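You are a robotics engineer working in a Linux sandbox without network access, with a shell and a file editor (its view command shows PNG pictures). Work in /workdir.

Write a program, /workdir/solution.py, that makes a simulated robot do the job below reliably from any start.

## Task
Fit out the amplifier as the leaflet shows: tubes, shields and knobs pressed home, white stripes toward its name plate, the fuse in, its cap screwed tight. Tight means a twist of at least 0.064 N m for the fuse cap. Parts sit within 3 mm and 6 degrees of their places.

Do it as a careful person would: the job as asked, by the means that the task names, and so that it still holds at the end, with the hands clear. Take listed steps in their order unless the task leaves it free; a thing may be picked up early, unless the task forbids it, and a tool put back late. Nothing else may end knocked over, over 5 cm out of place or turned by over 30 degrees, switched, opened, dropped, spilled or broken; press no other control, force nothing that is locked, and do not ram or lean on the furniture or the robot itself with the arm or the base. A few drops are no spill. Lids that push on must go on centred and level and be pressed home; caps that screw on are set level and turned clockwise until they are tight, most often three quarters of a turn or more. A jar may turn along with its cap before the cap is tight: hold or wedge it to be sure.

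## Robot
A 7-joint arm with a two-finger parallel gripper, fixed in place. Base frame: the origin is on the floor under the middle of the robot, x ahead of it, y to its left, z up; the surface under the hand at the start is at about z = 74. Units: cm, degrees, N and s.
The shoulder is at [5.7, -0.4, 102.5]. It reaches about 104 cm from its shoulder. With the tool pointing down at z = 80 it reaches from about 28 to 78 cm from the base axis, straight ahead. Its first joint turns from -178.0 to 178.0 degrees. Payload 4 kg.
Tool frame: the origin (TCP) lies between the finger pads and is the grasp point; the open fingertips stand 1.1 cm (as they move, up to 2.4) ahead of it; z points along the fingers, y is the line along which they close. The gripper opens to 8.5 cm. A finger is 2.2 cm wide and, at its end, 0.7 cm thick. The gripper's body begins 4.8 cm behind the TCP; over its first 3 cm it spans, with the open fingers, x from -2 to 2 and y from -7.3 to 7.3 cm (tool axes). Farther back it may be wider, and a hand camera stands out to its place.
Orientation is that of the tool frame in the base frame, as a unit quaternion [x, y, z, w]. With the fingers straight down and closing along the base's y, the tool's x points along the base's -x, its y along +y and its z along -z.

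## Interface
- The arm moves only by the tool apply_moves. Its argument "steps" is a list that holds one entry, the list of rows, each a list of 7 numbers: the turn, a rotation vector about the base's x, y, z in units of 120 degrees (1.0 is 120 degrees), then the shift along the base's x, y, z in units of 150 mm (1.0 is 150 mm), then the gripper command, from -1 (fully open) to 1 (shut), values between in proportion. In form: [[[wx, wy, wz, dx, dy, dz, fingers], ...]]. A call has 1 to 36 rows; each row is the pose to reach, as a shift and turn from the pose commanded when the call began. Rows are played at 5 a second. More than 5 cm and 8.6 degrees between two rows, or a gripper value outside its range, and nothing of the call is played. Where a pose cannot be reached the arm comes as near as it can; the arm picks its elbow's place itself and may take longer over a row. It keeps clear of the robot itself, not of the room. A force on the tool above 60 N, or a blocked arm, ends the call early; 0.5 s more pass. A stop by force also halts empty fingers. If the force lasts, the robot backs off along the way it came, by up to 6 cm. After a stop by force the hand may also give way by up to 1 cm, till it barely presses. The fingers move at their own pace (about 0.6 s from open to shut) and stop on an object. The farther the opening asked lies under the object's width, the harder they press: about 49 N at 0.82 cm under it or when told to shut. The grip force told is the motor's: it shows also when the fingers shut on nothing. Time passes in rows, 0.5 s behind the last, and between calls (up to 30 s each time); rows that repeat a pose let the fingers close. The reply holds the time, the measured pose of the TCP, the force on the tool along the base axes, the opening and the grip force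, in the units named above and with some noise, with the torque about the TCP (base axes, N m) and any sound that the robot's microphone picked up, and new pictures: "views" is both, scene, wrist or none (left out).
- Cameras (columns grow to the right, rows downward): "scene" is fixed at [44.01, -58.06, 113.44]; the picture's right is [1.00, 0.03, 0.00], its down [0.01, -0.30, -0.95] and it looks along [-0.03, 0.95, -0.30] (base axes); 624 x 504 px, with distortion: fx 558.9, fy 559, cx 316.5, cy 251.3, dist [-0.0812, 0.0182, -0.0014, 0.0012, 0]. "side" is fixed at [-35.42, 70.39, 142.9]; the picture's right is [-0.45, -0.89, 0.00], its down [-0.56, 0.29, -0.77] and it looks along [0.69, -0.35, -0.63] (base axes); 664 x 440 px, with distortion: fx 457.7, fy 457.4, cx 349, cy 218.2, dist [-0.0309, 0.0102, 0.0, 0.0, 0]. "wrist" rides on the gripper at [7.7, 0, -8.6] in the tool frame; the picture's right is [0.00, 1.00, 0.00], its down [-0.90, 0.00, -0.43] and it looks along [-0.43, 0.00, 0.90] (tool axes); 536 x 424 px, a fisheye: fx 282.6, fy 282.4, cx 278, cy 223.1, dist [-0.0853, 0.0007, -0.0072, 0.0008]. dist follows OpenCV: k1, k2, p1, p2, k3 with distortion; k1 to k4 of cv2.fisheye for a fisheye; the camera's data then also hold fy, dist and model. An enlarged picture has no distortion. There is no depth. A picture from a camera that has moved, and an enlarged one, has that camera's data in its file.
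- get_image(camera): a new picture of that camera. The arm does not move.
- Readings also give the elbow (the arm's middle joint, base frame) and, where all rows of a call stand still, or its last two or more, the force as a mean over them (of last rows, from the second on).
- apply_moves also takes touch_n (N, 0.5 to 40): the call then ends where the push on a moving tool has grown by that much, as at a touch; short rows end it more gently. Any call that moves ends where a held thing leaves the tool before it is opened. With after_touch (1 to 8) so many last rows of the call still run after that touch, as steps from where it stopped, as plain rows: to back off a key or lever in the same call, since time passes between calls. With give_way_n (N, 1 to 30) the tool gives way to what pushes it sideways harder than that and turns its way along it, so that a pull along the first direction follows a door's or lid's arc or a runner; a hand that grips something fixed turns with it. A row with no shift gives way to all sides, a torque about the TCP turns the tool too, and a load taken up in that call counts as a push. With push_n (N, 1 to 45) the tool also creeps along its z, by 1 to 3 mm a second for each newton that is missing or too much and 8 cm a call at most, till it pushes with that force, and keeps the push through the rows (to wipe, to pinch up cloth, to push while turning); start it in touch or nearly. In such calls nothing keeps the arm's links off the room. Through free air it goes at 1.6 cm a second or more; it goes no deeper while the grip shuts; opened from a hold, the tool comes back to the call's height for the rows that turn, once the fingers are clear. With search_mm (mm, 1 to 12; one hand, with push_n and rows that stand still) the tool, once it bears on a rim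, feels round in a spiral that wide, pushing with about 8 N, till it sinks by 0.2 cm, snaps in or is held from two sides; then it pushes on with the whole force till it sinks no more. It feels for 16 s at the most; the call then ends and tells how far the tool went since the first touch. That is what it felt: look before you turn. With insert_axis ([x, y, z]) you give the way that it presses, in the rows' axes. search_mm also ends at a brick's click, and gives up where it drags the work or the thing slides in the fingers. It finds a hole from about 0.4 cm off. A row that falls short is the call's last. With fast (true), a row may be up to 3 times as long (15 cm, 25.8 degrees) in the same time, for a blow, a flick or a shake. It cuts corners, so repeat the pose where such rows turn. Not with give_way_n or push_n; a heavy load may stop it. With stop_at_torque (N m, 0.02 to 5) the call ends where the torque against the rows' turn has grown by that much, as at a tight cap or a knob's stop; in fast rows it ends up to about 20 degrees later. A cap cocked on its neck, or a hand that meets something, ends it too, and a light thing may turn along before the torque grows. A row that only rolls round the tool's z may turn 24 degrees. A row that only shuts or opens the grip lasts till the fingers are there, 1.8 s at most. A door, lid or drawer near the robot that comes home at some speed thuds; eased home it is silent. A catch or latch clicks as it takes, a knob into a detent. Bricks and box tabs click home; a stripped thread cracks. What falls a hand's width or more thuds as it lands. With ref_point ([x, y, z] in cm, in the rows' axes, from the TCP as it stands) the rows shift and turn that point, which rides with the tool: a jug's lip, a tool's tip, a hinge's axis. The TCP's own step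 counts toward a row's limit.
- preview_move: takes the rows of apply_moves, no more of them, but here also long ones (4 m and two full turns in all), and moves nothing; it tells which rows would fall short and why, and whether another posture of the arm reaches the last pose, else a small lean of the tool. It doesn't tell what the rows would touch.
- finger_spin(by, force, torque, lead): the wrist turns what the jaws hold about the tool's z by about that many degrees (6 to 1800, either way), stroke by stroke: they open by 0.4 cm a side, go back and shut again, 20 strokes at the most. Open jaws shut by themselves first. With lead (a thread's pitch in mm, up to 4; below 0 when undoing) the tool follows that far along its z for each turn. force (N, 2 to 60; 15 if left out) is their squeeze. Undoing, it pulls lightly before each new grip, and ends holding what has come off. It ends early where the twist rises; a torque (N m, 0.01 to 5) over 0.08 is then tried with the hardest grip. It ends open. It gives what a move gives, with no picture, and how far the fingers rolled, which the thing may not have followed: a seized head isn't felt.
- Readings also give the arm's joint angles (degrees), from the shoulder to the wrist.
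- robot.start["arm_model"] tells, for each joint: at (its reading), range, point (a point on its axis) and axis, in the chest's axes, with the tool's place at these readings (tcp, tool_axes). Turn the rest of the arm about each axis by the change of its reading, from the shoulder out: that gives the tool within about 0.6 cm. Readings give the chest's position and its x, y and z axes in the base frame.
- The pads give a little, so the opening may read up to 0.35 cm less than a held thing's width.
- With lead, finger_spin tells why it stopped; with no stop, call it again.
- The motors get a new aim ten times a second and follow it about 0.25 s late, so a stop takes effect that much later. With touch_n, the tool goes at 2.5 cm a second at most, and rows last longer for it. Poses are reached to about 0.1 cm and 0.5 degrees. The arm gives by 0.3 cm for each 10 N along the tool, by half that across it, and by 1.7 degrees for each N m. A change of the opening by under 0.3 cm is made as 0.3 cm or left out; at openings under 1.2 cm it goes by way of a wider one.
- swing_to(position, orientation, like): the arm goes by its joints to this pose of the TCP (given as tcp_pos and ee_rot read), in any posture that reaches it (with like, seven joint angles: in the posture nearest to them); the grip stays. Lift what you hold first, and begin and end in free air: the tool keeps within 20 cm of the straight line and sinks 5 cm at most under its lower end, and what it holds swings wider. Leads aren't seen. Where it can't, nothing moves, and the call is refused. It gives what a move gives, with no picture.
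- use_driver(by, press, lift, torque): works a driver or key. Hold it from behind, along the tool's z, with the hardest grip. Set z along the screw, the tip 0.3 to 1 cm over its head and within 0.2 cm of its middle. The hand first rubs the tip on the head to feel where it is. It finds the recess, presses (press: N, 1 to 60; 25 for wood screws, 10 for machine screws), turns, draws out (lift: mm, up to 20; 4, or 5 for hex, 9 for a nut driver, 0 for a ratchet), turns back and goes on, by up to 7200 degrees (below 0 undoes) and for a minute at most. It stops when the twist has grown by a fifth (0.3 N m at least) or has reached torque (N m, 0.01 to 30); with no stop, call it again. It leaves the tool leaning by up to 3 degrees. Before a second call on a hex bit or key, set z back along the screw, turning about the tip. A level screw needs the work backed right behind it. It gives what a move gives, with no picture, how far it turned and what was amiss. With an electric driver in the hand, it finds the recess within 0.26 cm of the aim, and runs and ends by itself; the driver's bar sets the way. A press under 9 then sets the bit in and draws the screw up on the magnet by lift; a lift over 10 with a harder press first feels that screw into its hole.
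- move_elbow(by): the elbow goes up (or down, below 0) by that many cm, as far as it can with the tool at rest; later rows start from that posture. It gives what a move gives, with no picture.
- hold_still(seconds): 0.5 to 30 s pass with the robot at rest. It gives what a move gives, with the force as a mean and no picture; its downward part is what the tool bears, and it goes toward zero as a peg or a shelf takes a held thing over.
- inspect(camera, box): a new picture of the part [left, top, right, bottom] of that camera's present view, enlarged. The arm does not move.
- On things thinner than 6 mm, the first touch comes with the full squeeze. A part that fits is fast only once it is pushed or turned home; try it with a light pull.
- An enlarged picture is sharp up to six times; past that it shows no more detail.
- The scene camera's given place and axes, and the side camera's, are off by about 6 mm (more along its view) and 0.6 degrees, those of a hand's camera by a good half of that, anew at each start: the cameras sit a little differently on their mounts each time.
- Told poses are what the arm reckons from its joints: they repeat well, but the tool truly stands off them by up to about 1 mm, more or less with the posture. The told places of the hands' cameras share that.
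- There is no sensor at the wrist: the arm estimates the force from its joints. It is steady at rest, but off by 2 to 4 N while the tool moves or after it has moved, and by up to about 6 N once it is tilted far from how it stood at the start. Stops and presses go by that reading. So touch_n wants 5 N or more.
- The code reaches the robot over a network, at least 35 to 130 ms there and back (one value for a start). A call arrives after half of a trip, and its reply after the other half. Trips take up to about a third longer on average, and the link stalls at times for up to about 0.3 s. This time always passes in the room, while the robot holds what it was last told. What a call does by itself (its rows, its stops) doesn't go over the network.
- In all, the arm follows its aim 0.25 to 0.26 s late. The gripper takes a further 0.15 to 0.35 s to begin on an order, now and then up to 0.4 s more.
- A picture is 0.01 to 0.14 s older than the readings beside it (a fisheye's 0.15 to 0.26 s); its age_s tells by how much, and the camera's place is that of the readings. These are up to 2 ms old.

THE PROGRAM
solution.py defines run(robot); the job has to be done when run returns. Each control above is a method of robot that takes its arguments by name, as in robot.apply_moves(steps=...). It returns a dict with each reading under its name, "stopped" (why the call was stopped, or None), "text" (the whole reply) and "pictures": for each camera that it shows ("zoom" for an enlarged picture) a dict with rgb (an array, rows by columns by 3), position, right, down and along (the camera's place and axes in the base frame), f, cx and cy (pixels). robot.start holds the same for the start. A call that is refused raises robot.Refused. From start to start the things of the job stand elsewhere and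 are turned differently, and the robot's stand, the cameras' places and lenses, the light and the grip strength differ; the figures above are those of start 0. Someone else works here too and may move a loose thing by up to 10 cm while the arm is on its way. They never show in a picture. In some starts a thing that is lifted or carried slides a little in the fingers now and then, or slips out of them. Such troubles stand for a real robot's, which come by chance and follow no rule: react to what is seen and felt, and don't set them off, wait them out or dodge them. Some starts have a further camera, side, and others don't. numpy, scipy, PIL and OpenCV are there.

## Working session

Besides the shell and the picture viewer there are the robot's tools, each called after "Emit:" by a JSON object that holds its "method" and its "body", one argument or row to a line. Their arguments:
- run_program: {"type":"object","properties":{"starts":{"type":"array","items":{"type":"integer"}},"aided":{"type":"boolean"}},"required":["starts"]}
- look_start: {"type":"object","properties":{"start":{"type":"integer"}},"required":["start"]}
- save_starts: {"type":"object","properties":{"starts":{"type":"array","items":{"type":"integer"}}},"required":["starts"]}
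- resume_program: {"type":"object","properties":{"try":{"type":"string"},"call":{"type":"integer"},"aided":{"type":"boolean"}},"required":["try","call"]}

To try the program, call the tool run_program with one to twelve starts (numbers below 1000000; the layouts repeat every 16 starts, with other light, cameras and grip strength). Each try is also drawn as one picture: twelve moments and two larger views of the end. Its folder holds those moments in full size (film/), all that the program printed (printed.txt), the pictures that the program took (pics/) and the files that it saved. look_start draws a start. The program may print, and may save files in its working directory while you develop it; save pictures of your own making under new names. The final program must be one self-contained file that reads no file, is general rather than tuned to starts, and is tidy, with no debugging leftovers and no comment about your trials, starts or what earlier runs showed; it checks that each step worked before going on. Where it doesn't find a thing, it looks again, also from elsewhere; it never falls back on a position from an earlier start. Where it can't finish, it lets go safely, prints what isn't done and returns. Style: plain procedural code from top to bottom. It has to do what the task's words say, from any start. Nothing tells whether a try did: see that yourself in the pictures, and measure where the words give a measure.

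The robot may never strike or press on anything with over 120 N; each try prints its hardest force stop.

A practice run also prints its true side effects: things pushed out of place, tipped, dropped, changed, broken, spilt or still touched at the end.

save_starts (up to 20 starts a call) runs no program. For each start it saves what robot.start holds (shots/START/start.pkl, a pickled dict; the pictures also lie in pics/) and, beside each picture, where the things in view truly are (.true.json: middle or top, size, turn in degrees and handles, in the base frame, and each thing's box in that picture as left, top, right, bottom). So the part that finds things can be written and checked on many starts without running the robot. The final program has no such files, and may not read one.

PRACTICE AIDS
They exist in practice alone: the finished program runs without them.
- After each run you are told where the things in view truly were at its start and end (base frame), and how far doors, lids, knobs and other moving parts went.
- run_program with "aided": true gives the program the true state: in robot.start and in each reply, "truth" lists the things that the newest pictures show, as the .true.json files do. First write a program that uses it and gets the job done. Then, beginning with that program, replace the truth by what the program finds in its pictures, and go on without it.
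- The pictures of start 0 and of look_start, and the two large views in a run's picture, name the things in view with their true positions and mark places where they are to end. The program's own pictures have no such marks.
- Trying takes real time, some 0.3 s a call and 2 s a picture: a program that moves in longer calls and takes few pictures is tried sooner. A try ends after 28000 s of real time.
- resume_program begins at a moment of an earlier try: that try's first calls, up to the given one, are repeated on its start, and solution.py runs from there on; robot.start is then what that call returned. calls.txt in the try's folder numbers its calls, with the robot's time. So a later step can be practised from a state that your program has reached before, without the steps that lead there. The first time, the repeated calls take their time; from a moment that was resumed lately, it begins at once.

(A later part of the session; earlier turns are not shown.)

View /workdir/tmp/a.png

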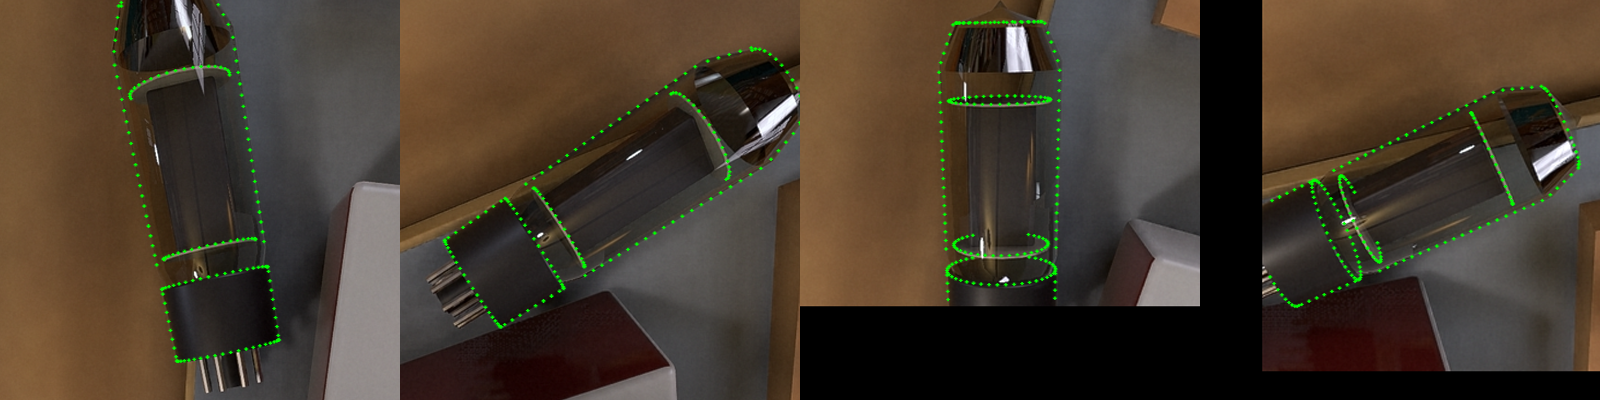

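```bash
cd /workdir && ls && wc -l src/* dev/* && cat src/00_head.py src/10_geometry.py src/20_kinematics.py src/30_shapes.py
```

```text
__pycache__
build.sh
dev
mont.py
pics
runs
shots
solution.py
src
start0
tmp
   19 src/00_head.py
   87 src/10_geometry.py
   48 src/20_kinematics.py
  100 src/30_shapes.py
  132 src/35_world.py
  141 src/40_motion.py
  260 src/50_vision.py
  129 src/55_amplifier.py
  233 src/60_parts.py
   35 src/65_stripes.py
  179 src/70_planning.py
  114 src/80_handling.py
   11 src/90_main.py
   15 dev/chk_stock.py
   45 dev/common.py
   31 dev/exp1.py
   51 dev/exp2.py
   66 dev/off.py
    7 dev/stock.py
   26 dev/survey.py
    3 dev/truths.pkl
   15 dev/truths.py
 1747 total
"""Fits out the tube amplifier in the order of its leaflet.

The hand camera finds the amplifier and is calibrated on its sockets. Every part is found by fitting its
outline to pictures, stood upright first if it lies, taken from above, measured in the hand, pressed or
screwed home, and checked in place. Lengths are in cm, angles in degrees, poses are 4 x 4 matrices.
"""
from types import SimpleNamespace

import cv2
import numpy as np
from scipy import ndimage
from scipy.optimize import least_squares
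from scipy.spatial.transform import Rotation


class Trouble(Exception):
    """A step did not work out; the message says how."""


# ---------------------------------------------------------------- geometry

EX, EY, EZ = np.eye(3)


def unit(v):
    v = np.asarray(v, float)
    return v / np.maximum(np.linalg.norm(v, axis=-1, keepdims=True), 1e-12)


def pose(rotation=np.eye(3), position=(0, 0, 0)):
    """One 4 x 4 pose, or a stack of them."""
    rotation, position = np.asarray(rotation, float), np.asarray(position, float)
    result = np.zeros(np.broadcast_shapes(rotation.shape[:-2], position.shape[:-1]) + (4, 4))
    result[..., :3, :3], result[..., :3, 3], result[..., 3, 3] = rotation, position, 1
    return result


def shift(vector):
    return pose(position=vector)


def turn(axis, degrees=1.0):
    """The pose that turns about an axis through the origin."""
    vector = np.asarray(axis, float) * np.radians(degrees)[..., None]
    return pose(Rotation.from_rotvec(vector.reshape(-1, 3)).as_matrix().reshape(vector.shape + (3,)))


def inverse(frame):
    rotation = np.swapaxes(frame[..., :3, :3], -1, -2)
    return pose(rotation, -(rotation @ frame[..., :3, 3:])[..., 0])


def place(frame, points):
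    """Points of a frame (or of each frame of a stack) in its parent's axes."""
    points = np.asarray(points, float)
    if points.ndim == 1:
        return frame[..., :3, :3] @ points + frame[..., :3, 3]
    return points @ np.swapaxes(frame[..., :3, :3], -1, -2) + frame[..., None, :3, 3]


def twist(step):
    """The pose for a small step: three shifts in cm, then three turns in degrees."""
    return shift(step[:3]) @ turn(step[3:])


def turn_between(first, second):
    """The rotation vector in degrees that takes the first orientation to the second."""
    change = second[..., :3, :3] @ np.swapaxes(first[..., :3, :3], -1, -2)
    return Rotation.from_matrix(change.reshape(-1, 3, 3)).as_rotvec(degrees=True).reshape(change.shape[:-1])


def angle(first, second):
    return np.degrees(np.arccos(np.clip(np.sum(unit(first) * unit(second), axis=-1), -1, 1)))


def bearing(vector):
    return np.degrees(np.arctan2(vector[..., 1], vector[..., 0]))


def wrapped(degrees):
    return (degrees + 180) % 360 - 180


def ring(degrees):
    """Level unit vectors with these bearings."""
    radians = np.radians(degrees)
    return np.stack([np.cos(radians), np.sin(radians), np.zeros_like(radians)], axis=-1)


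def grid(*ranges):
    """All combinations of the given values, one to a row."""
    return np.stack(np.meshgrid(*ranges, indexing="ij"), axis=-1).reshape(-1, len(ranges)).astype(float)


def distance(first, second):
    return np.linalg.norm(first[..., :3, 3] - second[..., :3, 3], axis=-1)


def between(first, second, step=3.0, step_degrees=6.0):
    """Poses along the straight way from the first pose (left out) to the second."""
    rotation = turn_between(first, second)
    count = int(np.ceil(max(distance(first, second) / step, np.linalg.norm(rotation) / step_degrees, 1)))
    share = np.arange(1, count + 1)[:, None] / count
    return pose((turn(rotation * share) @ first)[:, :3, :3], first[:3, 3] + share * (second - first)[:3, 3])


# ---------------------------------------------------------------- the arm's joints

JOINT_MARGIN = np.array([10, 10, 10, 12, 12, 7, 14])
FINGERS_DOWN = turn(EY, 180)


def arm_chain(job, joints):
    """For a stack of joint angles: the tool's poses, and each joint's point and axis."""
    model = job.arm
    frame = np.tile(job.chest, (len(joints), 1, 1))
    points, axes = [], []
    for index, (point, axis) in enumerate(zip(model["point"], unit(model["axis"]))):
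        points.append(place(frame, point))
        axes.append(frame[:, :3, :3] @ axis)
        frame = frame @ shift(point) @ turn(axis, joints[:, index] - model["at"][index]) @ shift(-point)
    return frame @ pose(model["tool_axes"].T, model["tcp"]), np.stack(points, 1), np.stack(axes, 1)


def solve_joints(job, targets, joints):
    """Joint angles near the given ones for each target pose, and whether they reach it well inside their ranges."""
    joints = np.array(np.broadcast_to(joints, (len(targets), 7)), float)
    ease = np.array([1, 1, 0.25, 1, 1, 1, 1])
    for _ in range(16):
        tools, points, axes = arm_chain(job, joints)
        error = np.hstack([(targets - tools)[:, :3, 3] / 30, np.radians(turn_between(tools, targets))])
        jacobian = np.concatenate([np.cross(axes, tools[:, None, :3, 3] - points) / 30, axes], axis=2) * ease[:, None]
        normal = np.swapaxes(jacobian, 1, 2) @ jacobian + 0.002 * np.eye(6)
        step = np.degrees(jacobian @ np.linalg.solve(normal, error[..., None]))[..., 0] * ease
        joints = wrapped(joints + step * np.minimum(1, 35 / (np.abs(step).max(axis=1, keepdims=True) + 1e-9)))
    low, high = job.arm["range"].T
    inside = np.all((joints > low + JOINT_MARGIN) & (joints < high - JOINT_MARGIN), axis=1)
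    return joints, inside & (np.abs(error).max(axis=1) < 0.004)


def postures(job, targets):
    """Elbow-up joint angles for each target pose, and a cost that is infinite out of reach."""
    wrists = place(targets, [0, 0, -31]) - place(job.chest, job.arm["point"][1])
    joints = np.tile([0.0, 35, 0, 80, 0, 65, 0], (len(targets), 1))
    joints[:, 0] = bearing(wrists)
    tools = arm_chain(job, joints)[0]
    joints[:, 6] = -np.sum(turn_between(tools, targets) * tools[:, :3, 2], axis=1)
    joints, reached = solve_joints(job, targets, joints)
    strain = (np.maximum(np.abs(joints[:, 6]) - 130, 0) / 30 + np.maximum(30 - joints[:, 3], 0) / 15
              + np.maximum(25 - joints[:, 5], 0) / 12 + np.maximum(joints[:, 5] - 100, 0) / 10
              + np.maximum(np.abs(joints[:, 4]) - 70, 0) / 40)
    return joints, np.where(reached & (joints[:, 5] > 8), strain, np.inf)


# ---------------------------------------------------------------- the things and their sizes

# The amplifier's frame lies on the floor under the middle of the chassis; the name plate faces its -y.
TABLE_TOP, BOARD_TOP, BLOCK_TOP, RACK_TOP, CHASSIS_TOP = 74.0, 75.2, 76.4, 76.6, 80.2
SURFACES = [((-200, 200), (-200, 200), TABLE_TOP), ((-36, 36), (-14, 14), BOARD_TOP), ((30, 33), (-9, -6), BLOCK_TOP),
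            ((-34.5, -22), (-11, 11), RACK_TOP), ((-17, 17), (-10, 10), CHASSIS_TOP)]
BIG_SOCKETS = [(x, 5.5, 81.4) for x in (-5.2, 0.0, 5.2)]
SMALL_SOCKETS = [(x, -1.8, 81.1) for x in (-5.5, 0.0, 5.5)]
FUSE_HOLDER = (-12.45, -5.0, 82.0)
SHAFTS = [(7.0, -7.2, 81.75), (13.5, -7.2, 81.75)]
BIG_HOLES = [(-31.5, y, RACK_TOP) for y in (-7.5, 0.0, 7.5)]
SMALL_HOLES = [(-24.5, y, RACK_TOP) for y in (-7.5, 0.0, 7.5)]
FUSE_HOLES = [(31.5, -7.5, BLOCK_TOP)]
LEAFLET_FACE = np.array([[-21, 0, 74.4], [21, 0, 74.4], [21, 15, 100.4], [-21, 15, 100.4]])
BASKET_RIM = np.array([[-12.4, -15.4, 83], [12.4, -15.4, 83], [12.4, 15.4, 83], [-12.4, 15.4, 83]])


def round_shape(hull, rims, sides=None, opaque=None, paint=(), stripe=None, **more):
    """A thing that is round about its z axis, made of pieces (foot, head, radius at foot, radius at head).

    hull: the room it takes; rims: the circles (height, radius) that it shows; sides: the pieces whose sides
    show; opaque: the pieces that hide others; paint: pieces with their colour.
    """
    sides = sides or hull
    return SimpleNamespace(hull=hull, rims=np.array(rims), sides=sides, opaque=np.array(opaque or sides), paint=paint,
                           length=hull[-1][1], radius=max(max(piece[2:]) for piece in hull), stripe=stripe,
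                           stripe_seen=False, **more)


def stripe_along(corners, width):
    """A stripe on a part's -y side through these corners (radius, height): its points, directions and normals."""
    corners = np.array([[0, -radius, height] for radius, height in corners])
    points = np.vstack([np.linspace(start, end, 13)[2:-2] for start, end in zip(corners, corners[1:])])
    directions = np.repeat(unit(np.diff(corners, axis=0)), 9, axis=0)
    return SimpleNamespace(points=points, directions=directions, normals=np.cross(EX, directions), width=width)


def big_tube(length, upper_disc, shoulder, crown, colour):
    base, cone = (1.0, 2.98, 1.58, 1.58), (shoulder, crown, 1.57, 1.13)
    return round_shape(
        hull=[(0, 1.0, 0.98, 0.98), (1.0, shoulder + 0.3, 1.6, 1.6), (shoulder + 0.3, length, 1.3, 1.3)],
        rims=[(1.0, 1.58), (2.98, 1.58), (3.73, 1.355), (upper_disc, 1.355), (crown - 0.07, 1.1)],
        sides=[base, (3.5, shoulder, 1.58, 1.58), cone],
        opaque=[(0, 1.0, 0.9, 0.9), base, (3.65, 3.73, 1.35, 1.35), (3.73, upper_disc, 0.7, 0.7),
                (upper_disc - 0.08, upper_disc, 1.35, 1.35), (shoulder - 0.1, crown - 0.07, 1.45, 1.1)],
        paint=[(base, colour)], width=3.16, grip=(1.0, shoulder), holes=BIG_HOLES, sink=1.0, seat=80.4,
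        stripe=stripe_along([(1.62, 1.1), (1.62, 2.88)], 0.4))


# A part's origin is the middle of its foot, and its stripe faces its -y. grip: between which
# heights it may be held; holes: where it can stand, sink: how deep; seat: its foot's height when it is home.
SHAPES = {
    "rectifier": big_tube(8.1, 6.8, 7.08, 7.82, "red"),
    "power tube": big_tube(9.9, 7.59, 8.42, 9.52, "black"),
    "small tube": round_shape(
        hull=[(0, 0.7, 0.65, 0.65), (0.7, 5.6, 1.05, 1.05)],
        rims=[(0.7, 1.05), (1.1, 1.05), (1.85, 0.89), (4.0, 0.89), (4.68, 0.9), (5.36, 0.72)],
        sides=[(0.7, 4.68, 1.05, 1.05), (4.68, 5.36, 0.9, 0.72)],
        opaque=[(0, 0.7, 0.6, 0.6), (0.7, 1.1, 1.05, 1.05), (1.77, 1.85, 0.89, 0.89), (1.85, 4.0, 0.5, 0.5),
                (3.92, 4.0, 0.89, 0.89), (4.68, 5.36, 0.9, 0.72)],
        width=2.1, grip=(1.4, 4.7), holes=SMALL_HOLES, sink=0.7, seat=80.4),
    "shield": round_shape(
        hull=[(0, 6.4, 1.44, 1.44)], rims=[(0, 1.3), (0, 1.44), (1.1, 1.47), (6.4, 1.44), (6.4, 0.49)],
        paint=[((0, 6.4, 1.44, 1.44), "metal")], width=2.88, grip=(1.3, 6.4), holes=[], sink=0.0, seat=80.2),
    "fuse": round_shape(
        hull=[(0, 3.2, 0.315, 0.315)], rims=[(height, 0.315) for height in (0, 0.6, 2.6, 3.2)],
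        opaque=[(0, 0.6, 0.315, 0.315), (2.6, 3.2, 0.315, 0.315)],
        width=0.63, grip=(0.0, 3.2), holes=FUSE_HOLES, sink=1.2, seat=80.2),
    "fuse cap": round_shape(
        hull=[(0, 1.15, 1.15, 1.15), (1.15, 3.0, 1.19, 1.19)], rims=[(0, 0.81), (0, 1.15), (3.0, 1.15), (3.0, 0.85)],
        opaque=[(0, 3.0, 1.15, 1.15)],
        paint=[((0, 3.0, 1.15, 1.15), "black"), ((3.0, 3.01, 0.8, 0.0), "yellow"), ((-0.01, 0, 0.0, 1.1), "black")],
        width=2.36, grip=(0.2, 3.0), holes=[], sink=0.0, seat=81.0),
    "knob": round_shape(
        hull=[(0, 0.42, 1.24, 1.24), (0.42, 1.83, 1.06, 1.05)], rims=[(0, 0.33), (0, 1.24), (0.42, 1.24), (1.83, 1.03)],
        paint=[((0.42, 1.83, 1.06, 1.05), "black"), ((1.83, 1.84, 1.0, 0.1), "black"), ((-0.01, 0, 0.1, 1.2), "black")],
        width=2.12, grip=(0.5, 1.8), holes=[], sink=0.0, seat=80.5,
        stripe=stripe_along([(1.09, 0.42), (1.09, 1.86), (0.08, 1.86)], 0.24)),
}

# Fittings have their origin at their top.
BIG_SOCKET = round_shape(hull=[(-1.2, 0, 1.653, 1.653)], rims=[(0, 1.653), (0, 1.06)])
SMALL_SOCKET = round_shape(hull=[(-0.9, 0, 1.223, 1.223)], rims=[(0, 1.223), (0, 0.73)])
HOLDER = round_shape(hull=[(-1.8, -1.45, 1.1, 1.1), (-1.45, 0, 0.68, 0.68)], rims=[(-1.8, 1.1), (-1.45, 1.1), (0, 0.68), (0, 0.46)])
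SHAFT = round_shape(hull=[(-1.55, -1.35, 0.6, 0.6), (-1.35, 0, 0.3, 0.3)], rims=[(-1.35, 0.295)], sides=[(-1.35, -0.25, 0.295, 0.295)])
FITTINGS = ([(BIG_SOCKET, spot) for spot in BIG_SOCKETS] + [(SMALL_SOCKET, spot) for spot in SMALL_SOCKETS]
            + [(HOLDER, FUSE_HOLDER)] + [(SHAFT, spot) for spot in SHAFTS])

# The leaflet's steps: the kind of part and the fitting that it goes to.
STEPS = ([("rectifier", FITTINGS[0])] + [("power tube", fitting) for fitting in FITTINGS[1:3]]
         + [(kind, fitting) for kind in ("small tube", "shield") for fitting in FITTINGS[3:6]]
         + [("fuse", FITTINGS[6]), ("fuse cap", FITTINGS[6])] + [("knob", fitting) for fitting in FITTINGS[7:]])
WORK_AREA = ((-53.5, -20.5), (54.0, 25.0))
SURE_MATCH = 0.33

# The hand camera's place on the tool, as its readings give it.
CAMERA_MOUNT = pose(np.array([[0, 1, 0], [-0.9026, 0, -0.4305], [-0.4305, 0, 0.9026]]).T, (7.7, 0, -8.63))
FULL_OPENING = 8.5
```

```bash
cd /workdir && cat src/35_world.py src/40_motion.py src/50_vision.py
```

```text
# ---------------------------------------------------------------- obstacles

def box(frame, *spans):
    """An obstacle (pose of its middle, half sizes, whether it is round) from its spans along x, y and z."""
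    low, high = np.sort(np.array(spans, float)).T
    return frame @ shift((low + high) / 2), (high - low) / 2, False


def drum(frame, radius, heights):
    return box(frame, (-radius, radius), (-radius, radius), heights)[:2] + (True,)


def hull_drums(shape, frame):
    return [drum(frame, max(lower, upper), (foot, head)) for foot, head, lower, upper in shape.hull]


def fixed_things(job):
    found = [box(job.amp, xs, ys, (0, top)) for xs, ys, top in SURFACES] + job.bystanders
    for side in (-1, 1):
        found.append(box(job.amp, (9.3 * side, 16.1 * side), (3.7, 7.7), (CHASSIS_TOP, 87.2)))
        found.append(box(job.amp, (9.8 * side, 15.6 * side), (2.2, 9.2), (CHASSIS_TOP, 86.8)))
    for shape, spot in FITTINGS:
        found += hull_drums(shape, job.amp @ shift(spot))
    return found


def obstacles(job, without=()):
    """All that is known to be in the room, apart from the given parts and the one in the hand."""
    column = [drum(shift(place(job.chest, job.arm["point"][0]) * [1, 1, 0]), 9.0, (0, 110))]
    found = column if job.amp is None else column + fixed_things(job)
    for part in job.parts:
        if part is not job.held and not any(part is other for other in without):
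            found += hull_drums(part.shape, part.pose)
    return found


def clearance(things, points, margins=0.0, cap=3.0):
    """For each row of points (rows x points x 3), the least room left between its points and the things."""
    flat = points.reshape(-1, 3).astype(np.float32)
    margins = np.broadcast_to(margins, points.shape[:-1]).ravel()
    room = np.full(len(flat), cap, np.float32)
    for frame, half, is_round in things:
        extent = np.abs(frame[:3, :3]) @ half + cap
        near = np.flatnonzero(flat[:, 2] - margins < frame[2, 3] + extent[2])
        for axis in (0, 1):
            near = near[np.abs(flat[near, axis] - frame[axis, 3]) - margins[near] < extent[axis]]
        local = np.abs(place(inverse(frame), flat[near]))
        if is_round:
            local, half = np.column_stack([np.hypot(local[:, 0], local[:, 1]), local[:, 2]]), half[1:]
        beyond = local - half
        gap = np.linalg.norm(np.maximum(beyond, 0), axis=1) + np.minimum(beyond.max(axis=1), 0)
        room[near] = np.minimum(room[near], gap - margins[near])
    return room.reshape(points.shape[:-1]).min(axis=-1)


def ray_spans(things, starts, rays, shrink=0.0):
    """Where each ray enters and leaves each thing, in lengths of the ray (things x rays); a miss leaves first."""
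    frames = inverse(np.array([thing[0] for thing in things]))
    half = np.array([thing[1] for thing in things])[:, None] - shrink
    is_round = np.array([thing[2] for thing in things])
    starts = place(frames, np.broadcast_to(starts, rays.shape))
    rays = rays @ np.swapaxes(frames[:, :3, :3], 1, 2) + 1e-9
    middle, reach = -starts / rays, half / np.abs(rays)
    flat_starts, flat_rays = starts[is_round, :, :2], rays[is_round, :, :2]
    pace = np.sum(flat_rays ** 2, axis=-1)
    closest = -np.sum(flat_starts * flat_rays, axis=-1) / pace
    inside = (half[is_round, :, 0] ** 2 - np.sum((flat_starts + closest[..., None] * flat_rays) ** 2, axis=-1)) / pace
    middle[is_round, :, :2] = closest[..., None]
    reach[is_round, :, :2] = (np.sign(inside) * np.sqrt(np.abs(inside)))[..., None]
    return (middle - reach).max(axis=-1), (middle + reach).min(axis=-1)


def out_of_sight(things, points, eye):
    enter, leave = ray_spans(things, points, eye - points, shrink=0.06)
    return np.any((enter < leave) & (leave > 0) & (enter < 1), axis=0)


def surface_height(job, points):
    """The height of the surface under each point."""
    x, y, _ = np.moveaxis(place(inverse(job.amp), points), -1, 0)
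    height = np.zeros(x.shape)
    for (left, right), (front, back), top in SURFACES:
        height[(x > left) & (x < right) & (y > front) & (y < back)] = top
    return height


def fingertip_reach(opening):
    """How far the fingertips stand ahead of the TCP at this opening."""
    return np.sqrt(5.75 ** 2 - (opening / 2 - 0.57) ** 2) - 3.3


def hand_boxes(opening, tool=np.eye(4)):
    """The fingers from their tips back (four boxes each), then the palm and what is mounted on the hand."""
    tip, inner = fingertip_reach(opening), opening / 2
    found = []
    for width, outer, heights in ((1.1, inner + 0.75, (tip - 0.8, tip)), (1.1, inner + 1.35, (tip - 4.2, tip - 0.7)),
                                  (1.5, inner + 3.2, (tip - 5.6, tip - 4.1)), (1.95, inner / 2 + 5.3, (-8.6, tip - 5.6))):
        found += [box(tool, (-width, width), (side * inner, side * outer), heights) for side in (-1, 1)]
    return found + [box(tool, (-2, 2), (-2, 2), (-9, -4.8)), box(tool, (-5.3, -3), (-1.7, 1.7), (-11.8, -8.1)),
                    box(tool, (6.5, 9.8), (-1.3, 1.3), (-14.1, -8.3)), box(tool, (3, 7.8), (-4.5, 4.5), (-16.4, -14.1))]


def hand_points(opening):
    """Points all over the hand and wrist in the tool's frame, and the room that each needs."""
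    points, margins = [], []
    for index, (frame, half, _) in enumerate(hand_boxes(opening)):
        spacing, margin = (0.56, 0.0) if index < 2 else (0.85, 0.1) if index < 4 else (1.5, 0.35) if index < 9 else (1.7, 0.7)
        lattice = grid(*[np.linspace(-1, 1, int(np.ceil(2 * size / spacing)) + 1) for size in half])
        lattice = lattice[np.abs(lattice).max(axis=1) == 1]
        points.append(place(frame, lattice * half))
        margins.append(np.full(len(lattice), margin))
    points.append(np.outer([-11.5, -14, -17, -20, -24, -28, -31], EZ))
    margins.append([4.6, 4.6, 4.8, 5.0, 5.5, 6.0, 7.0])
    return np.vstack(points), np.concatenate(margins)


def hull_points(shape):
    """Points all over a part, in its own frame."""
    return np.vstack([ring(np.arange(0, 360, 30)) * max(lower, upper) + height * EZ
                      for foot, head, lower, upper in shape.hull
                      for height in np.linspace(foot, head, int(head - foot) + 2)])


def hand_clearance(job, tools, opening, things):
    """The room round the hand, with the part that it holds, at each of the tool's poses."""
    points, margins = hand_points(opening)
    if job.held:
        carried = place(job.in_hand, hull_points(job.held.shape))
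        points, margins = np.vstack([points, carried]), np.concatenate([margins, np.zeros(len(carried))])
    return clearance(things + job.unexplored, place(tools, points), margins)


# ---------------------------------------------------------------- moving

def tool_pose(job):
    return pose(Rotation.from_quat(job.reading["ee_rot"]).as_matrix(), job.reading["tcp_pos"])


def note(job, reading, aim=None):
    """Keeps a reading, its sounds, and the pose that the arm now aims at: where it stands, unless it got to the given one."""
    job.reading, job.at_rest = reading, False
    job.heard += "".join(line for line in reading["text"].splitlines() if line.startswith("heard"))
    tool = tool_pose(job)
    arrived = (aim is not None and not reading["stopped"] and distance(aim, tool) < 0.25
               and np.linalg.norm(turn_between(aim, tool)) < 1.2)
    job.aim = aim if arrived else tool
    return arrived


def rest(job):
    """Lets the arm come to rest, if it has just moved."""
    if not job.at_rest:
        note(job, job.robot.hold_still(seconds=0.6), job.aim)
        job.aim, job.at_rest = job.aim if distance(job.aim, tool_pose(job)) < 0.13 else tool_pose(job), True


def play(job, poses, opening=None, **options):
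    """Moves the tool through the poses, one to a row; tells whether it got to the last."""
    job.opening = job.opening if opening is None else opening
    fingers = float(np.clip(1 - 2 * job.opening / FULL_OPENING, -1, 1))
    while len(poses):
        count = min(36, int(np.argmax(np.append(np.linalg.norm(turn_between(job.aim, poses), axis=1) > 110, True))))
        now, poses = poses[:count], poses[count:]
        rows = np.column_stack([turn_between(job.aim, now) / 120, (now - job.aim)[:, :3, 3] / 15, np.full(count, fingers)])
        reading = job.robot.apply_moves(steps=[rows.tolist()], views="none", **options)
        if not note(job, reading, now[-1]):
            return False
    return True


def glide(job, *targets, step=3.5, **options):
    """Moves the tool along straight lines through the targets."""
    corners = [job.aim, *targets]
    return play(job, np.concatenate([between(first, second, step, 2.2 * step)
                                     for first, second in zip(corners, corners[1:])]), **options)


def set_fingers(job, opening):
    if opening != job.opening:
        play(job, job.aim[None], opening)


def push(job, force, rows, **options):
    """Pushes straight down with this force for so many rows."""
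    play(job, np.array([job.aim] * rows), push_n=force, insert_axis=[0, 0, -1], **options)
    job.aim = tool_pose(job)


def swing(job, target, joints):
    """Goes to the target by the arm's joints, in two halves if the whole is refused."""
    quaternion = Rotation.from_matrix(target[:3, :3]).as_quat()
    try:
        return note(job, job.robot.swing_to(position=target[:3, 3].tolist(), orientation=quaternion.tolist(),
                                            like=joints.tolist()), target)
    except job.robot.Refused:
        start = np.array(job.reading["joint angles"])
        if np.abs(joints - start).max() < 30:
            return glide(job, target)
        halfway = (start + joints) / 2
        return swing(job, arm_chain(job, halfway[None])[0][0], halfway) and swing(job, target, joints)


def raised(job, tool, joints, height):
    """The pose that much higher, drawn toward the robot as far as its reach needs, with its joint angles."""
    inward = unit((place(job.chest, job.arm["point"][1]) - tool[:3, 3]) * [1, 1, 0])
    poses = shift(height * (EZ + np.outer([0, 0.3, 0.6, 1.0], inward))) @ tool
    solved, reached = solve_joints(job, poses, joints)
    return (poses[np.argmax(reached)], solved[np.argmax(reached)]) if reached.any() else (tool, joints)


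def plan_way(job, target, joints):
    """The lowest way to the target with room all along it: straight up, across, and straight down.

    Returns the two upper corners and the joint angles to swing to between them (None: go straight), or None.
    """
    things = obstacles(job)
    opening = job.reading["finger_gap"]
    start = np.array(job.reading["joint angles"])
    ends = hand_clearance(job, np.array([job.aim, target]), opening, things)
    best = (-np.inf, None)
    for level in sorted({min(job.aim[2, 3], target[2, 3]), max(job.aim[2, 3], target[2, 3]), *range(84, 116, 4)}):
        if level < min(job.aim[2, 3], target[2, 3]):
            continue
        first, first_joints = raised(job, job.aim, start, max(level - job.aim[2, 3], 0))
        last, last_joints = raised(job, target, joints, max(level - target[2, 3], 0))
        change = np.abs(last_joints - first_joints).max()
        straight = change < 35 and abs(first_joints[2]) < 20
        if straight:
            across = between(first, last, 1.5, 4)
        else:
            across = arm_chain(job, np.linspace(first_joints, last_joints, int(change / 2.5) + 2))[0]
        legs = [between(job.aim, first, 1.0), across, between(last, target, 1.0)]
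        wanted = [min(1.0, ends[0] - 0.1), min(1.0, *ends) - 0.1 if straight else 1.8, min(1.0, ends[1] - 0.1)]
        spare = min(hand_clearance(job, leg, opening, things).min() - room for leg, room in zip(legs, wanted))
        if spare > best[0]:
            best = (spare, (first, last, None if straight else last_joints))
        if spare >= 0:
            break
    return best[1] if best[0] > -0.7 else None


def aloft(job, heading):
    """A pose high over the table, near the robot."""
    shoulder = place(job.chest, job.arm["point"][1])
    return shift(shoulder * [1, 1, 0] + 42 * ring(heading) + 108 * EZ) @ turn(EZ, heading + 180) @ FINGERS_DOWN


def travel(job, target, detour=True):
    """Takes the tool to the target, clear of all that is known."""
    joints, strain = postures(job, target[None])
    for _ in range(3 if np.isfinite(strain[0]) else 0):
        way = plan_way(job, target, joints[0])
        if way is None and detour:
            travel(job, aloft(job, bearing(job.aim[:3, 3])), detour=False)
            way, detour = plan_way(job, target, joints[0]), False
        if way is None:
            break
        first, last, swing_joints = way
        if swing_joints is None:
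            arrived = glide(job, *[corner for corner in (first, last)
                                   if min(distance(corner, job.aim), distance(corner, target)) > 0.01], target)
        else:
            arrived = ((distance(job.aim, first) < 0.01 or glide(job, first)) and swing(job, last, swing_joints)
                       and (distance(last, target) < 0.01 or glide(job, target)))
        if arrived:
            return
        log(job, "short", np.round(distance(job.aim, target), 2), np.round(turn_between(job.aim, target), 1), job.reading["text"].splitlines()[-1])
        if job.reading["stopped"]:
            raise Trouble(f"the arm stopped on its way ({job.reading['stopped']})")
    job.refused.append(target)
    raise Trouble("the hand found no way to a pose")


# ---------------------------------------------------------------- pictures

def read_picture(job, picture):
    """A picture of the hand camera with its told pose and its edge field."""
    rgb = picture["rgb"].astype(np.float32)
    tone = cv2.GaussianBlur(np.sqrt(rgb + 8), (0, 0), 1.25)
    detail = 1.5 * (tone - cv2.GaussianBlur(tone, (0, 0), 3.0))
    across, down = (cv2.Sobel(detail, cv2.CV_32F, *order, scale=1 / 8) for order in ((1, 0), (0, 1)))
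    power = np.sum(across ** 2 + down ** 2, axis=2)
    faint = max(2.4 * np.sqrt(np.percentile(power, 35)), 0.045)
    field = np.dstack([np.sum(across ** 2 - down ** 2, axis=2), 2 * np.sum(across * down, axis=2)])
    axes = Rotation.from_matrix(np.array([picture[name] for name in ("right", "down", "along")]).T).as_matrix()
    return SimpleNamespace(rgb=rgb, tone=tone, faint=faint, fields={0: field / (power + faint ** 2)[..., None]},
                           told=pose(axes, picture["position"]), opening=job.reading["finger_gap"],
                           focus=np.array([picture["f"], picture.get("fy", picture["f"])]),
                           centre=np.array([picture["cx"], picture["cy"]]), fisheye=picture.get("dist"))


def camera_pose(job, shot):
    return shot.told @ job.camera_error


def shot_tool(shot):
    """Where the tool stood when the picture was taken."""
    return shot.told @ inverse(CAMERA_MOUNT)


def project(shot, points):
    """Pixels of points given in the camera's axes."""
    if shot.fisheye is None:
        return points[..., :2] / np.maximum(points[..., 2:], 0.1) * shot.focus + shot.centre
    slant = np.arctan2(np.linalg.norm(points[..., :2], axis=-1), points[..., 2])
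    bent = slant * np.polyval([*shot.fisheye[::-1], 1], slant ** 2)
    return unit(points[..., :2]) * bent[..., None] * shot.focus + shot.centre


def sample(image, pixels):
    """The image's values at these pixels (any array of them); zero outside it."""
    flat = np.ascontiguousarray(pixels, np.float32).reshape(-1, 2)
    padded = np.zeros((len(flat) // 1024 + 1, 1024, 2), np.float32)
    padded.reshape(-1, 2)[:len(flat)] = flat
    values = cv2.remap(image, padded, None, cv2.INTER_LINEAR)
    return values.reshape((-1,) + image.shape[2:])[:len(flat)].reshape(pixels.shape[:-1] + image.shape[2:])


def in_picture(shot, pixels, border=3):
    return np.all((pixels > border) & (pixels < np.array(shot.rgb.shape[1::-1]) - 1 - border), axis=-1)


def snap(job, point, size):
    """An enlarged picture of the hand camera that shows a ball of this radius round the point."""
    rest(job)
    local = place(inverse(job.aim @ CAMERA_MOUNT @ job.camera_error), point)
    rim = local + size * unit(np.cross(local, ring(np.arange(0, 360, 45))))
    pixels = project(job.lens, rim)
    middle, half = (pixels.max(0) + pixels.min(0)) / 2, np.maximum(np.ptp(pixels, axis=0) / 2, 42)
    limit = np.array(job.lens.rgb.shape[1::-1])
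    corners = np.concatenate([np.clip(middle - half, 0, limit - 40), np.clip(middle + half, 40, limit)])
    reply = job.robot.inspect(camera="wrist", box=[int(round(value)) for value in corners])
    return read_picture(job, reply["pictures"]["zoom"])


def view_candidates(job, point, reach):
    """Tool poses that have the point in the free part of the hand camera's view, and the ways to their cameras."""
    outward = bearing(point - place(job.chest, job.arm["point"][1]))
    leans = np.vstack([[0, 0], grid(outward + np.arange(0, 360, 60), [16, 32])])
    tools = (turn(ring(leans[:, 0] + 90), -leans[:, 1])[:, None]
             @ turn(EZ, outward + 180 + np.arange(-150, 151, 30)) @ FINGERS_DOWN).reshape(-1, 4, 4)
    tools = np.concatenate([tools, pose(job.aim[:3, :3])[None]])
    sights = unit(np.array([[0, -0.1, 1], [0, -0.45, 1], [-0.38, -0.25, 1], [0.38, -0.25, 1]]))
    tools, sights = np.repeat(tools, len(sights), axis=0), np.tile(sights, (len(tools), 1))
    cameras = tools @ CAMERA_MOUNT
    ways = -(cameras[:, :3, :3] @ sights[..., None])[..., 0]
    return shift(point + reach * ways - cameras[:, :3, 3]) @ tools, ways


def look_at(job, point, size, reach, wanted=EZ, earlier=(), without=(), eagerness=1.0):
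    """Goes where the hand camera sees the point, from near the wanted side and not as in the earlier shots."""
    tools, ways = view_candidates(job, point, reach)
    joints, cost = postures(job, tools)
    cost = cost + eagerness * angle(ways, wanted) / 20 + np.abs(joints - job.reading["joint angles"]).max(axis=1) / 70
    for shot in earlier:
        cost += np.maximum(34 - angle(ways, shot.told[:3, 3] - point), 0) / 4
    things, screens = obstacles(job), obstacles(job, without)
    probes = point + np.vstack([[0, 0, 0.3], ring(np.arange(0, 360, 60)) * min(0.4 * size, 1.5) + 0.3 * EZ])
    order = np.argsort(cost)[:min(np.isfinite(cost).sum(), 200)]
    cost[order] += [6 * out_of_sight(screens, probes, point + reach * way).mean() for way in ways[order]]
    for index in order[np.argsort(cost[order])]:
        if (hand_clearance(job, tools[index:index + 1], job.reading["finger_gap"], things)[0] > 2.0
                and plan_way(job, tools[index], joints[index])):
            travel(job, tools[index])
            return snap(job, point, size)
    if reach > 44:
        raise Trouble("no place to look from")
    travel(job, aloft(job, bearing(job.aim[:3, 3])))
    return look_at(job, point, size, reach + 6, wanted, earlier, without, eagerness)


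# ---------------------------------------------------------------- fitting outlines to pictures

def self_hidden(shape, points, eye):
    """Which points the shape's own opaque pieces hide from the eye, all in the shape's frame."""
    foot, head, lower, upper = shape.opaque.T[:, :, None]
    rays = eye - points
    ends = (np.stack([foot + 0.01, head - 0.01]) - points[:, 2]) / (rays[:, 2] + 1e-9)
    enter, leave = np.maximum(ends.min(axis=0), 0), np.minimum(ends.max(axis=0), 1)
    closest = -np.sum(points[:, :2] * rays[:, :2], axis=1) / (np.sum(rays[:, :2] ** 2, axis=1) + 1e-9)
    spots = points + np.stack([enter, leave, np.clip(closest, enter, leave)])[..., None] * rays
    radius = lower + (upper - lower) * (spots[..., 2] - foot) / (head - foot)
    return np.any((enter < leave) & (np.hypot(spots[..., 0], spots[..., 1]) < radius - 0.02), axis=(0, 1))


def round_outline(shape, eye, spacing):
    """Points on the edges that a round shape shows to the eye, and the edges' directions there."""
    points, directions = [], []
    for height, radius in shape.rims:
        spokes = ring(np.linspace(0, 360, int(2 * np.pi * radius / spacing) + 4, endpoint=False))
        points.append(spokes * radius + height * EZ)
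        directions.append(spokes[:, [1, 0, 2]] * [-1, 1, 0])
    for foot, head, lower, upper in shape.sides:
        taper = (upper - lower) / (head - foot)
        cosine = (lower + taper * (eye[2] - foot)) / max(np.hypot(eye[0], eye[1]), 1e-6)
        if abs(cosine) < 1:
            count = int((head - foot) * np.hypot(*unit(eye - foot * EZ)[:2]) / spacing) + 1
            heights = foot + (np.arange(count)[:, None] + 0.5) / count * (head - foot)
            for spoke in ring(bearing(eye) + np.degrees(np.arccos(cosine)) * np.array([-1, 1])):
                points.append(spoke * (lower + taper * (heights - foot)) + heights * EZ)
                directions.append(np.tile(unit(spoke * taper + EZ), (count, 1)))
    if shape.stripe_seen:
        facing = np.sum(shape.stripe.normals * unit(eye - shape.stripe.points), axis=1) > 0.25
        points += [shape.stripe.points[facing] + side * shape.stripe.width * EX for side in (-0.5, 0.5)]
        directions += [shape.stripe.directions[facing]] * 2
    points, directions = np.vstack(points), np.vstack(directions)
    shown = ~self_hidden(shape, points, eye)
    return points[shown], directions[shown]


def polygon_outline(corners, spacing):
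    """Points along the sides of a closed polygon, and the sides' directions."""
    points, directions = [], []
    for start, end in zip(corners, np.roll(corners, -1, axis=0)):
        count = int(np.linalg.norm(end - start) / spacing) + 1
        points.append(start + (np.arange(count)[:, None] + 0.5) / count * (end - start))
        directions.append(np.tile(unit(end - start), (count, 1)))
    return np.vstack(points), np.vstack(directions)


def in_view(job, shot, points, screens, border=3):
    """Which points of the room lie in the picture, hidden neither by the screens nor by the fingers."""
    camera = camera_pose(job, shot)
    shown = in_picture(shot, project(shot, place(inverse(camera), points)), border)
    if shown.any():
        fingers = hand_boxes(shot.opening, shot_tool(shot))[:9]
        fingers = [(frame, half + 0.1, is_round) for frame, half, is_round in fingers]
        shown[shown] = ~out_of_sight([*screens, *fingers], points[shown], camera[:3, 3])
    return shown


def drawn(shot, points, directions):
    """Pixels and edge normals of outline points given in the camera's axes."""
    pixels = project(shot, points)
    along = unit(project(shot, points + 0.01 * directions) - pixels)
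    return pixels, along[..., ::-1] * [1, -1]


def edge_match(shot, pixels, normals, blur=0):
    """From -1 to 1 for each pixel: how clearly an edge with that normal passes within about blur pixels."""
    if blur not in shot.fields:
        shot.fields[blur] = cv2.GaussianBlur(shot.fields[0], (0, 0), blur)
    field = sample(shot.fields[blur], pixels)
    return field[..., 0] * (normals[..., 0] ** 2 - normals[..., 1] ** 2) + field[..., 1] * 2 * normals.prod(axis=-1)


def nearest_edges(shot, pixels, normals, width):
    """How far along each normal the most likely edge lies, within width pixels, and how clear it is."""
    steps = np.arange(-width - 1, width + 2)
    lines = pixels[:, None] + steps[:, None] * normals[:, None]
    sideways = 1.5 * normals[:, None, ::-1] * [1, -1]
    profile = sum(sample(shot.tone, lines + side * sideways) for side in (-1, 0, 1)) / 3
    slope = np.linalg.norm(profile[:, 2:] - profile[:, :-2], axis=2) / 2
    before, here, after = slope[:, :-2], slope[:, 1:-1], slope[:, 2:]
    clear = here ** 2 / (here ** 2 + shot.faint ** 2) * (here >= before) * (here >= after)
    clear *= in_picture(shot, lines[:, :1]) & in_picture(shot, lines[:, -1:])
    best = (np.arange(len(pixels)), np.argmax(clear * here ** 0.3 * np.exp(-(steps[2:-2] / width) ** 2), axis=1))
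    between_pixels = 0.5 * (before - after)[best] / np.minimum((before + after - 2 * here)[best], -1e-6)
    return steps[2:-2][best[1]] + np.clip(between_pixels, -1, 1), clear[best]


def fit_outline(shots, outline, placing, spread, reaches, first=0.0):
    """Finds the values that lay a model's outline on the pictures' edges.

    placing(values) gives the model's pose in each shot's camera, outline(shot, pose) its visible edge points;
    spread is how far each value is expected to stray from zero, reaches how far to seek edges, round by round.
    """
    spread = np.asarray(spread, float)
    values = np.zeros(len(spread)) + first
    for reach in reaches:
        frames = placing(values)
        nudged = np.array([placing(values + 0.001 * row) for row in np.eye(len(spread))])
        slopes, gaps, weights = [], [], []
        for index, (shot, frame) in enumerate(zip(shots, frames)):
            points, directions = outline(shot, frame)
            if len(points) < 5:
                continue
            seen = place(frame, points)
            scale = shot.focus[0] / np.median(seen[:, 2])
            pixels, normals = drawn(shot, seen, directions @ frame[:3, :3].T)
            offsets, clear = nearest_edges(shot, pixels, normals, max(3, int(reach * scale)))
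            moved = project(shot, place(nudged[:, index], points)) - pixels
            slopes.append(np.sum(moved * normals, axis=2).T / 0.001 / scale)
            gaps.append(offsets / scale)
            weights.append(clear)
        if not slopes:
            break
        slopes, gaps, weights = np.vstack(slopes), np.concatenate(gaps), np.concatenate(weights)
        step = np.zeros(len(spread))
        for tolerance in reach * np.array([1.0, 0.6, 0.4, 0.3, 0.25]):
            trust = weights / (1 + ((gaps - slopes @ step) / tolerance) ** 2) ** 2 / (0.03 + 0.5 * reach) ** 2
            step = np.linalg.solve(slopes.T @ (trust[:, None] * slopes) + np.diag(spread ** -2),
                                   slopes.T @ (trust * gaps) - values / spread ** 2)
        values = values + step
    return values


def best_slide(shot, outline, frame, span):
    """The shift across the view, up to span each way, that lays the outline best on the picture's edges."""
    points, directions = outline(shot, frame)
    if len(points) < 5:
        return np.zeros(3)
    seen = place(frame, points)
    pixels, normals = drawn(shot, seen, directions @ frame[:3, :3].T)
    scale = shot.focus[0] / np.median(seen[:, 2])
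    slides = grid(*[np.linspace(-span, span, 2 * int(span * scale / 3) + 3)] * 2)
    matches = edge_match(shot, pixels + scale * slides[:, None], normals, blur=1.5).mean(axis=1)
    return shot.told[:3, :3] @ np.append(slides[np.argmax(matches)], 0)


def outline_matches(shots, outline, frames):
    """The edge match of each visible outline point, for the model at these poses in the shots' cameras."""
    matches = [np.zeros(0)]
    for shot, frame in zip(shots, frames):
        points, directions = outline(shot, frame)
        if len(points):
            matches.append(edge_match(shot, *drawn(shot, place(frame, points), directions @ frame[:3, :3].T)))
    return np.concatenate(matches)


def visible_outline(job, edges, screens):
    """An outline for fit_outline from edges(eye), without what is hidden or outside the picture."""
    def outline(shot, frame):
        points, directions = edges(inverse(frame)[:3, 3])
        shown = in_view(job, shot, place(camera_pose(job, shot) @ frame, points), screens)
        return points[shown], directions[shown]
    return outline


def in_cameras(job, shots, frame):
    return np.array([inverse(camera_pose(job, shot)) @ frame for shot in shots])
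```

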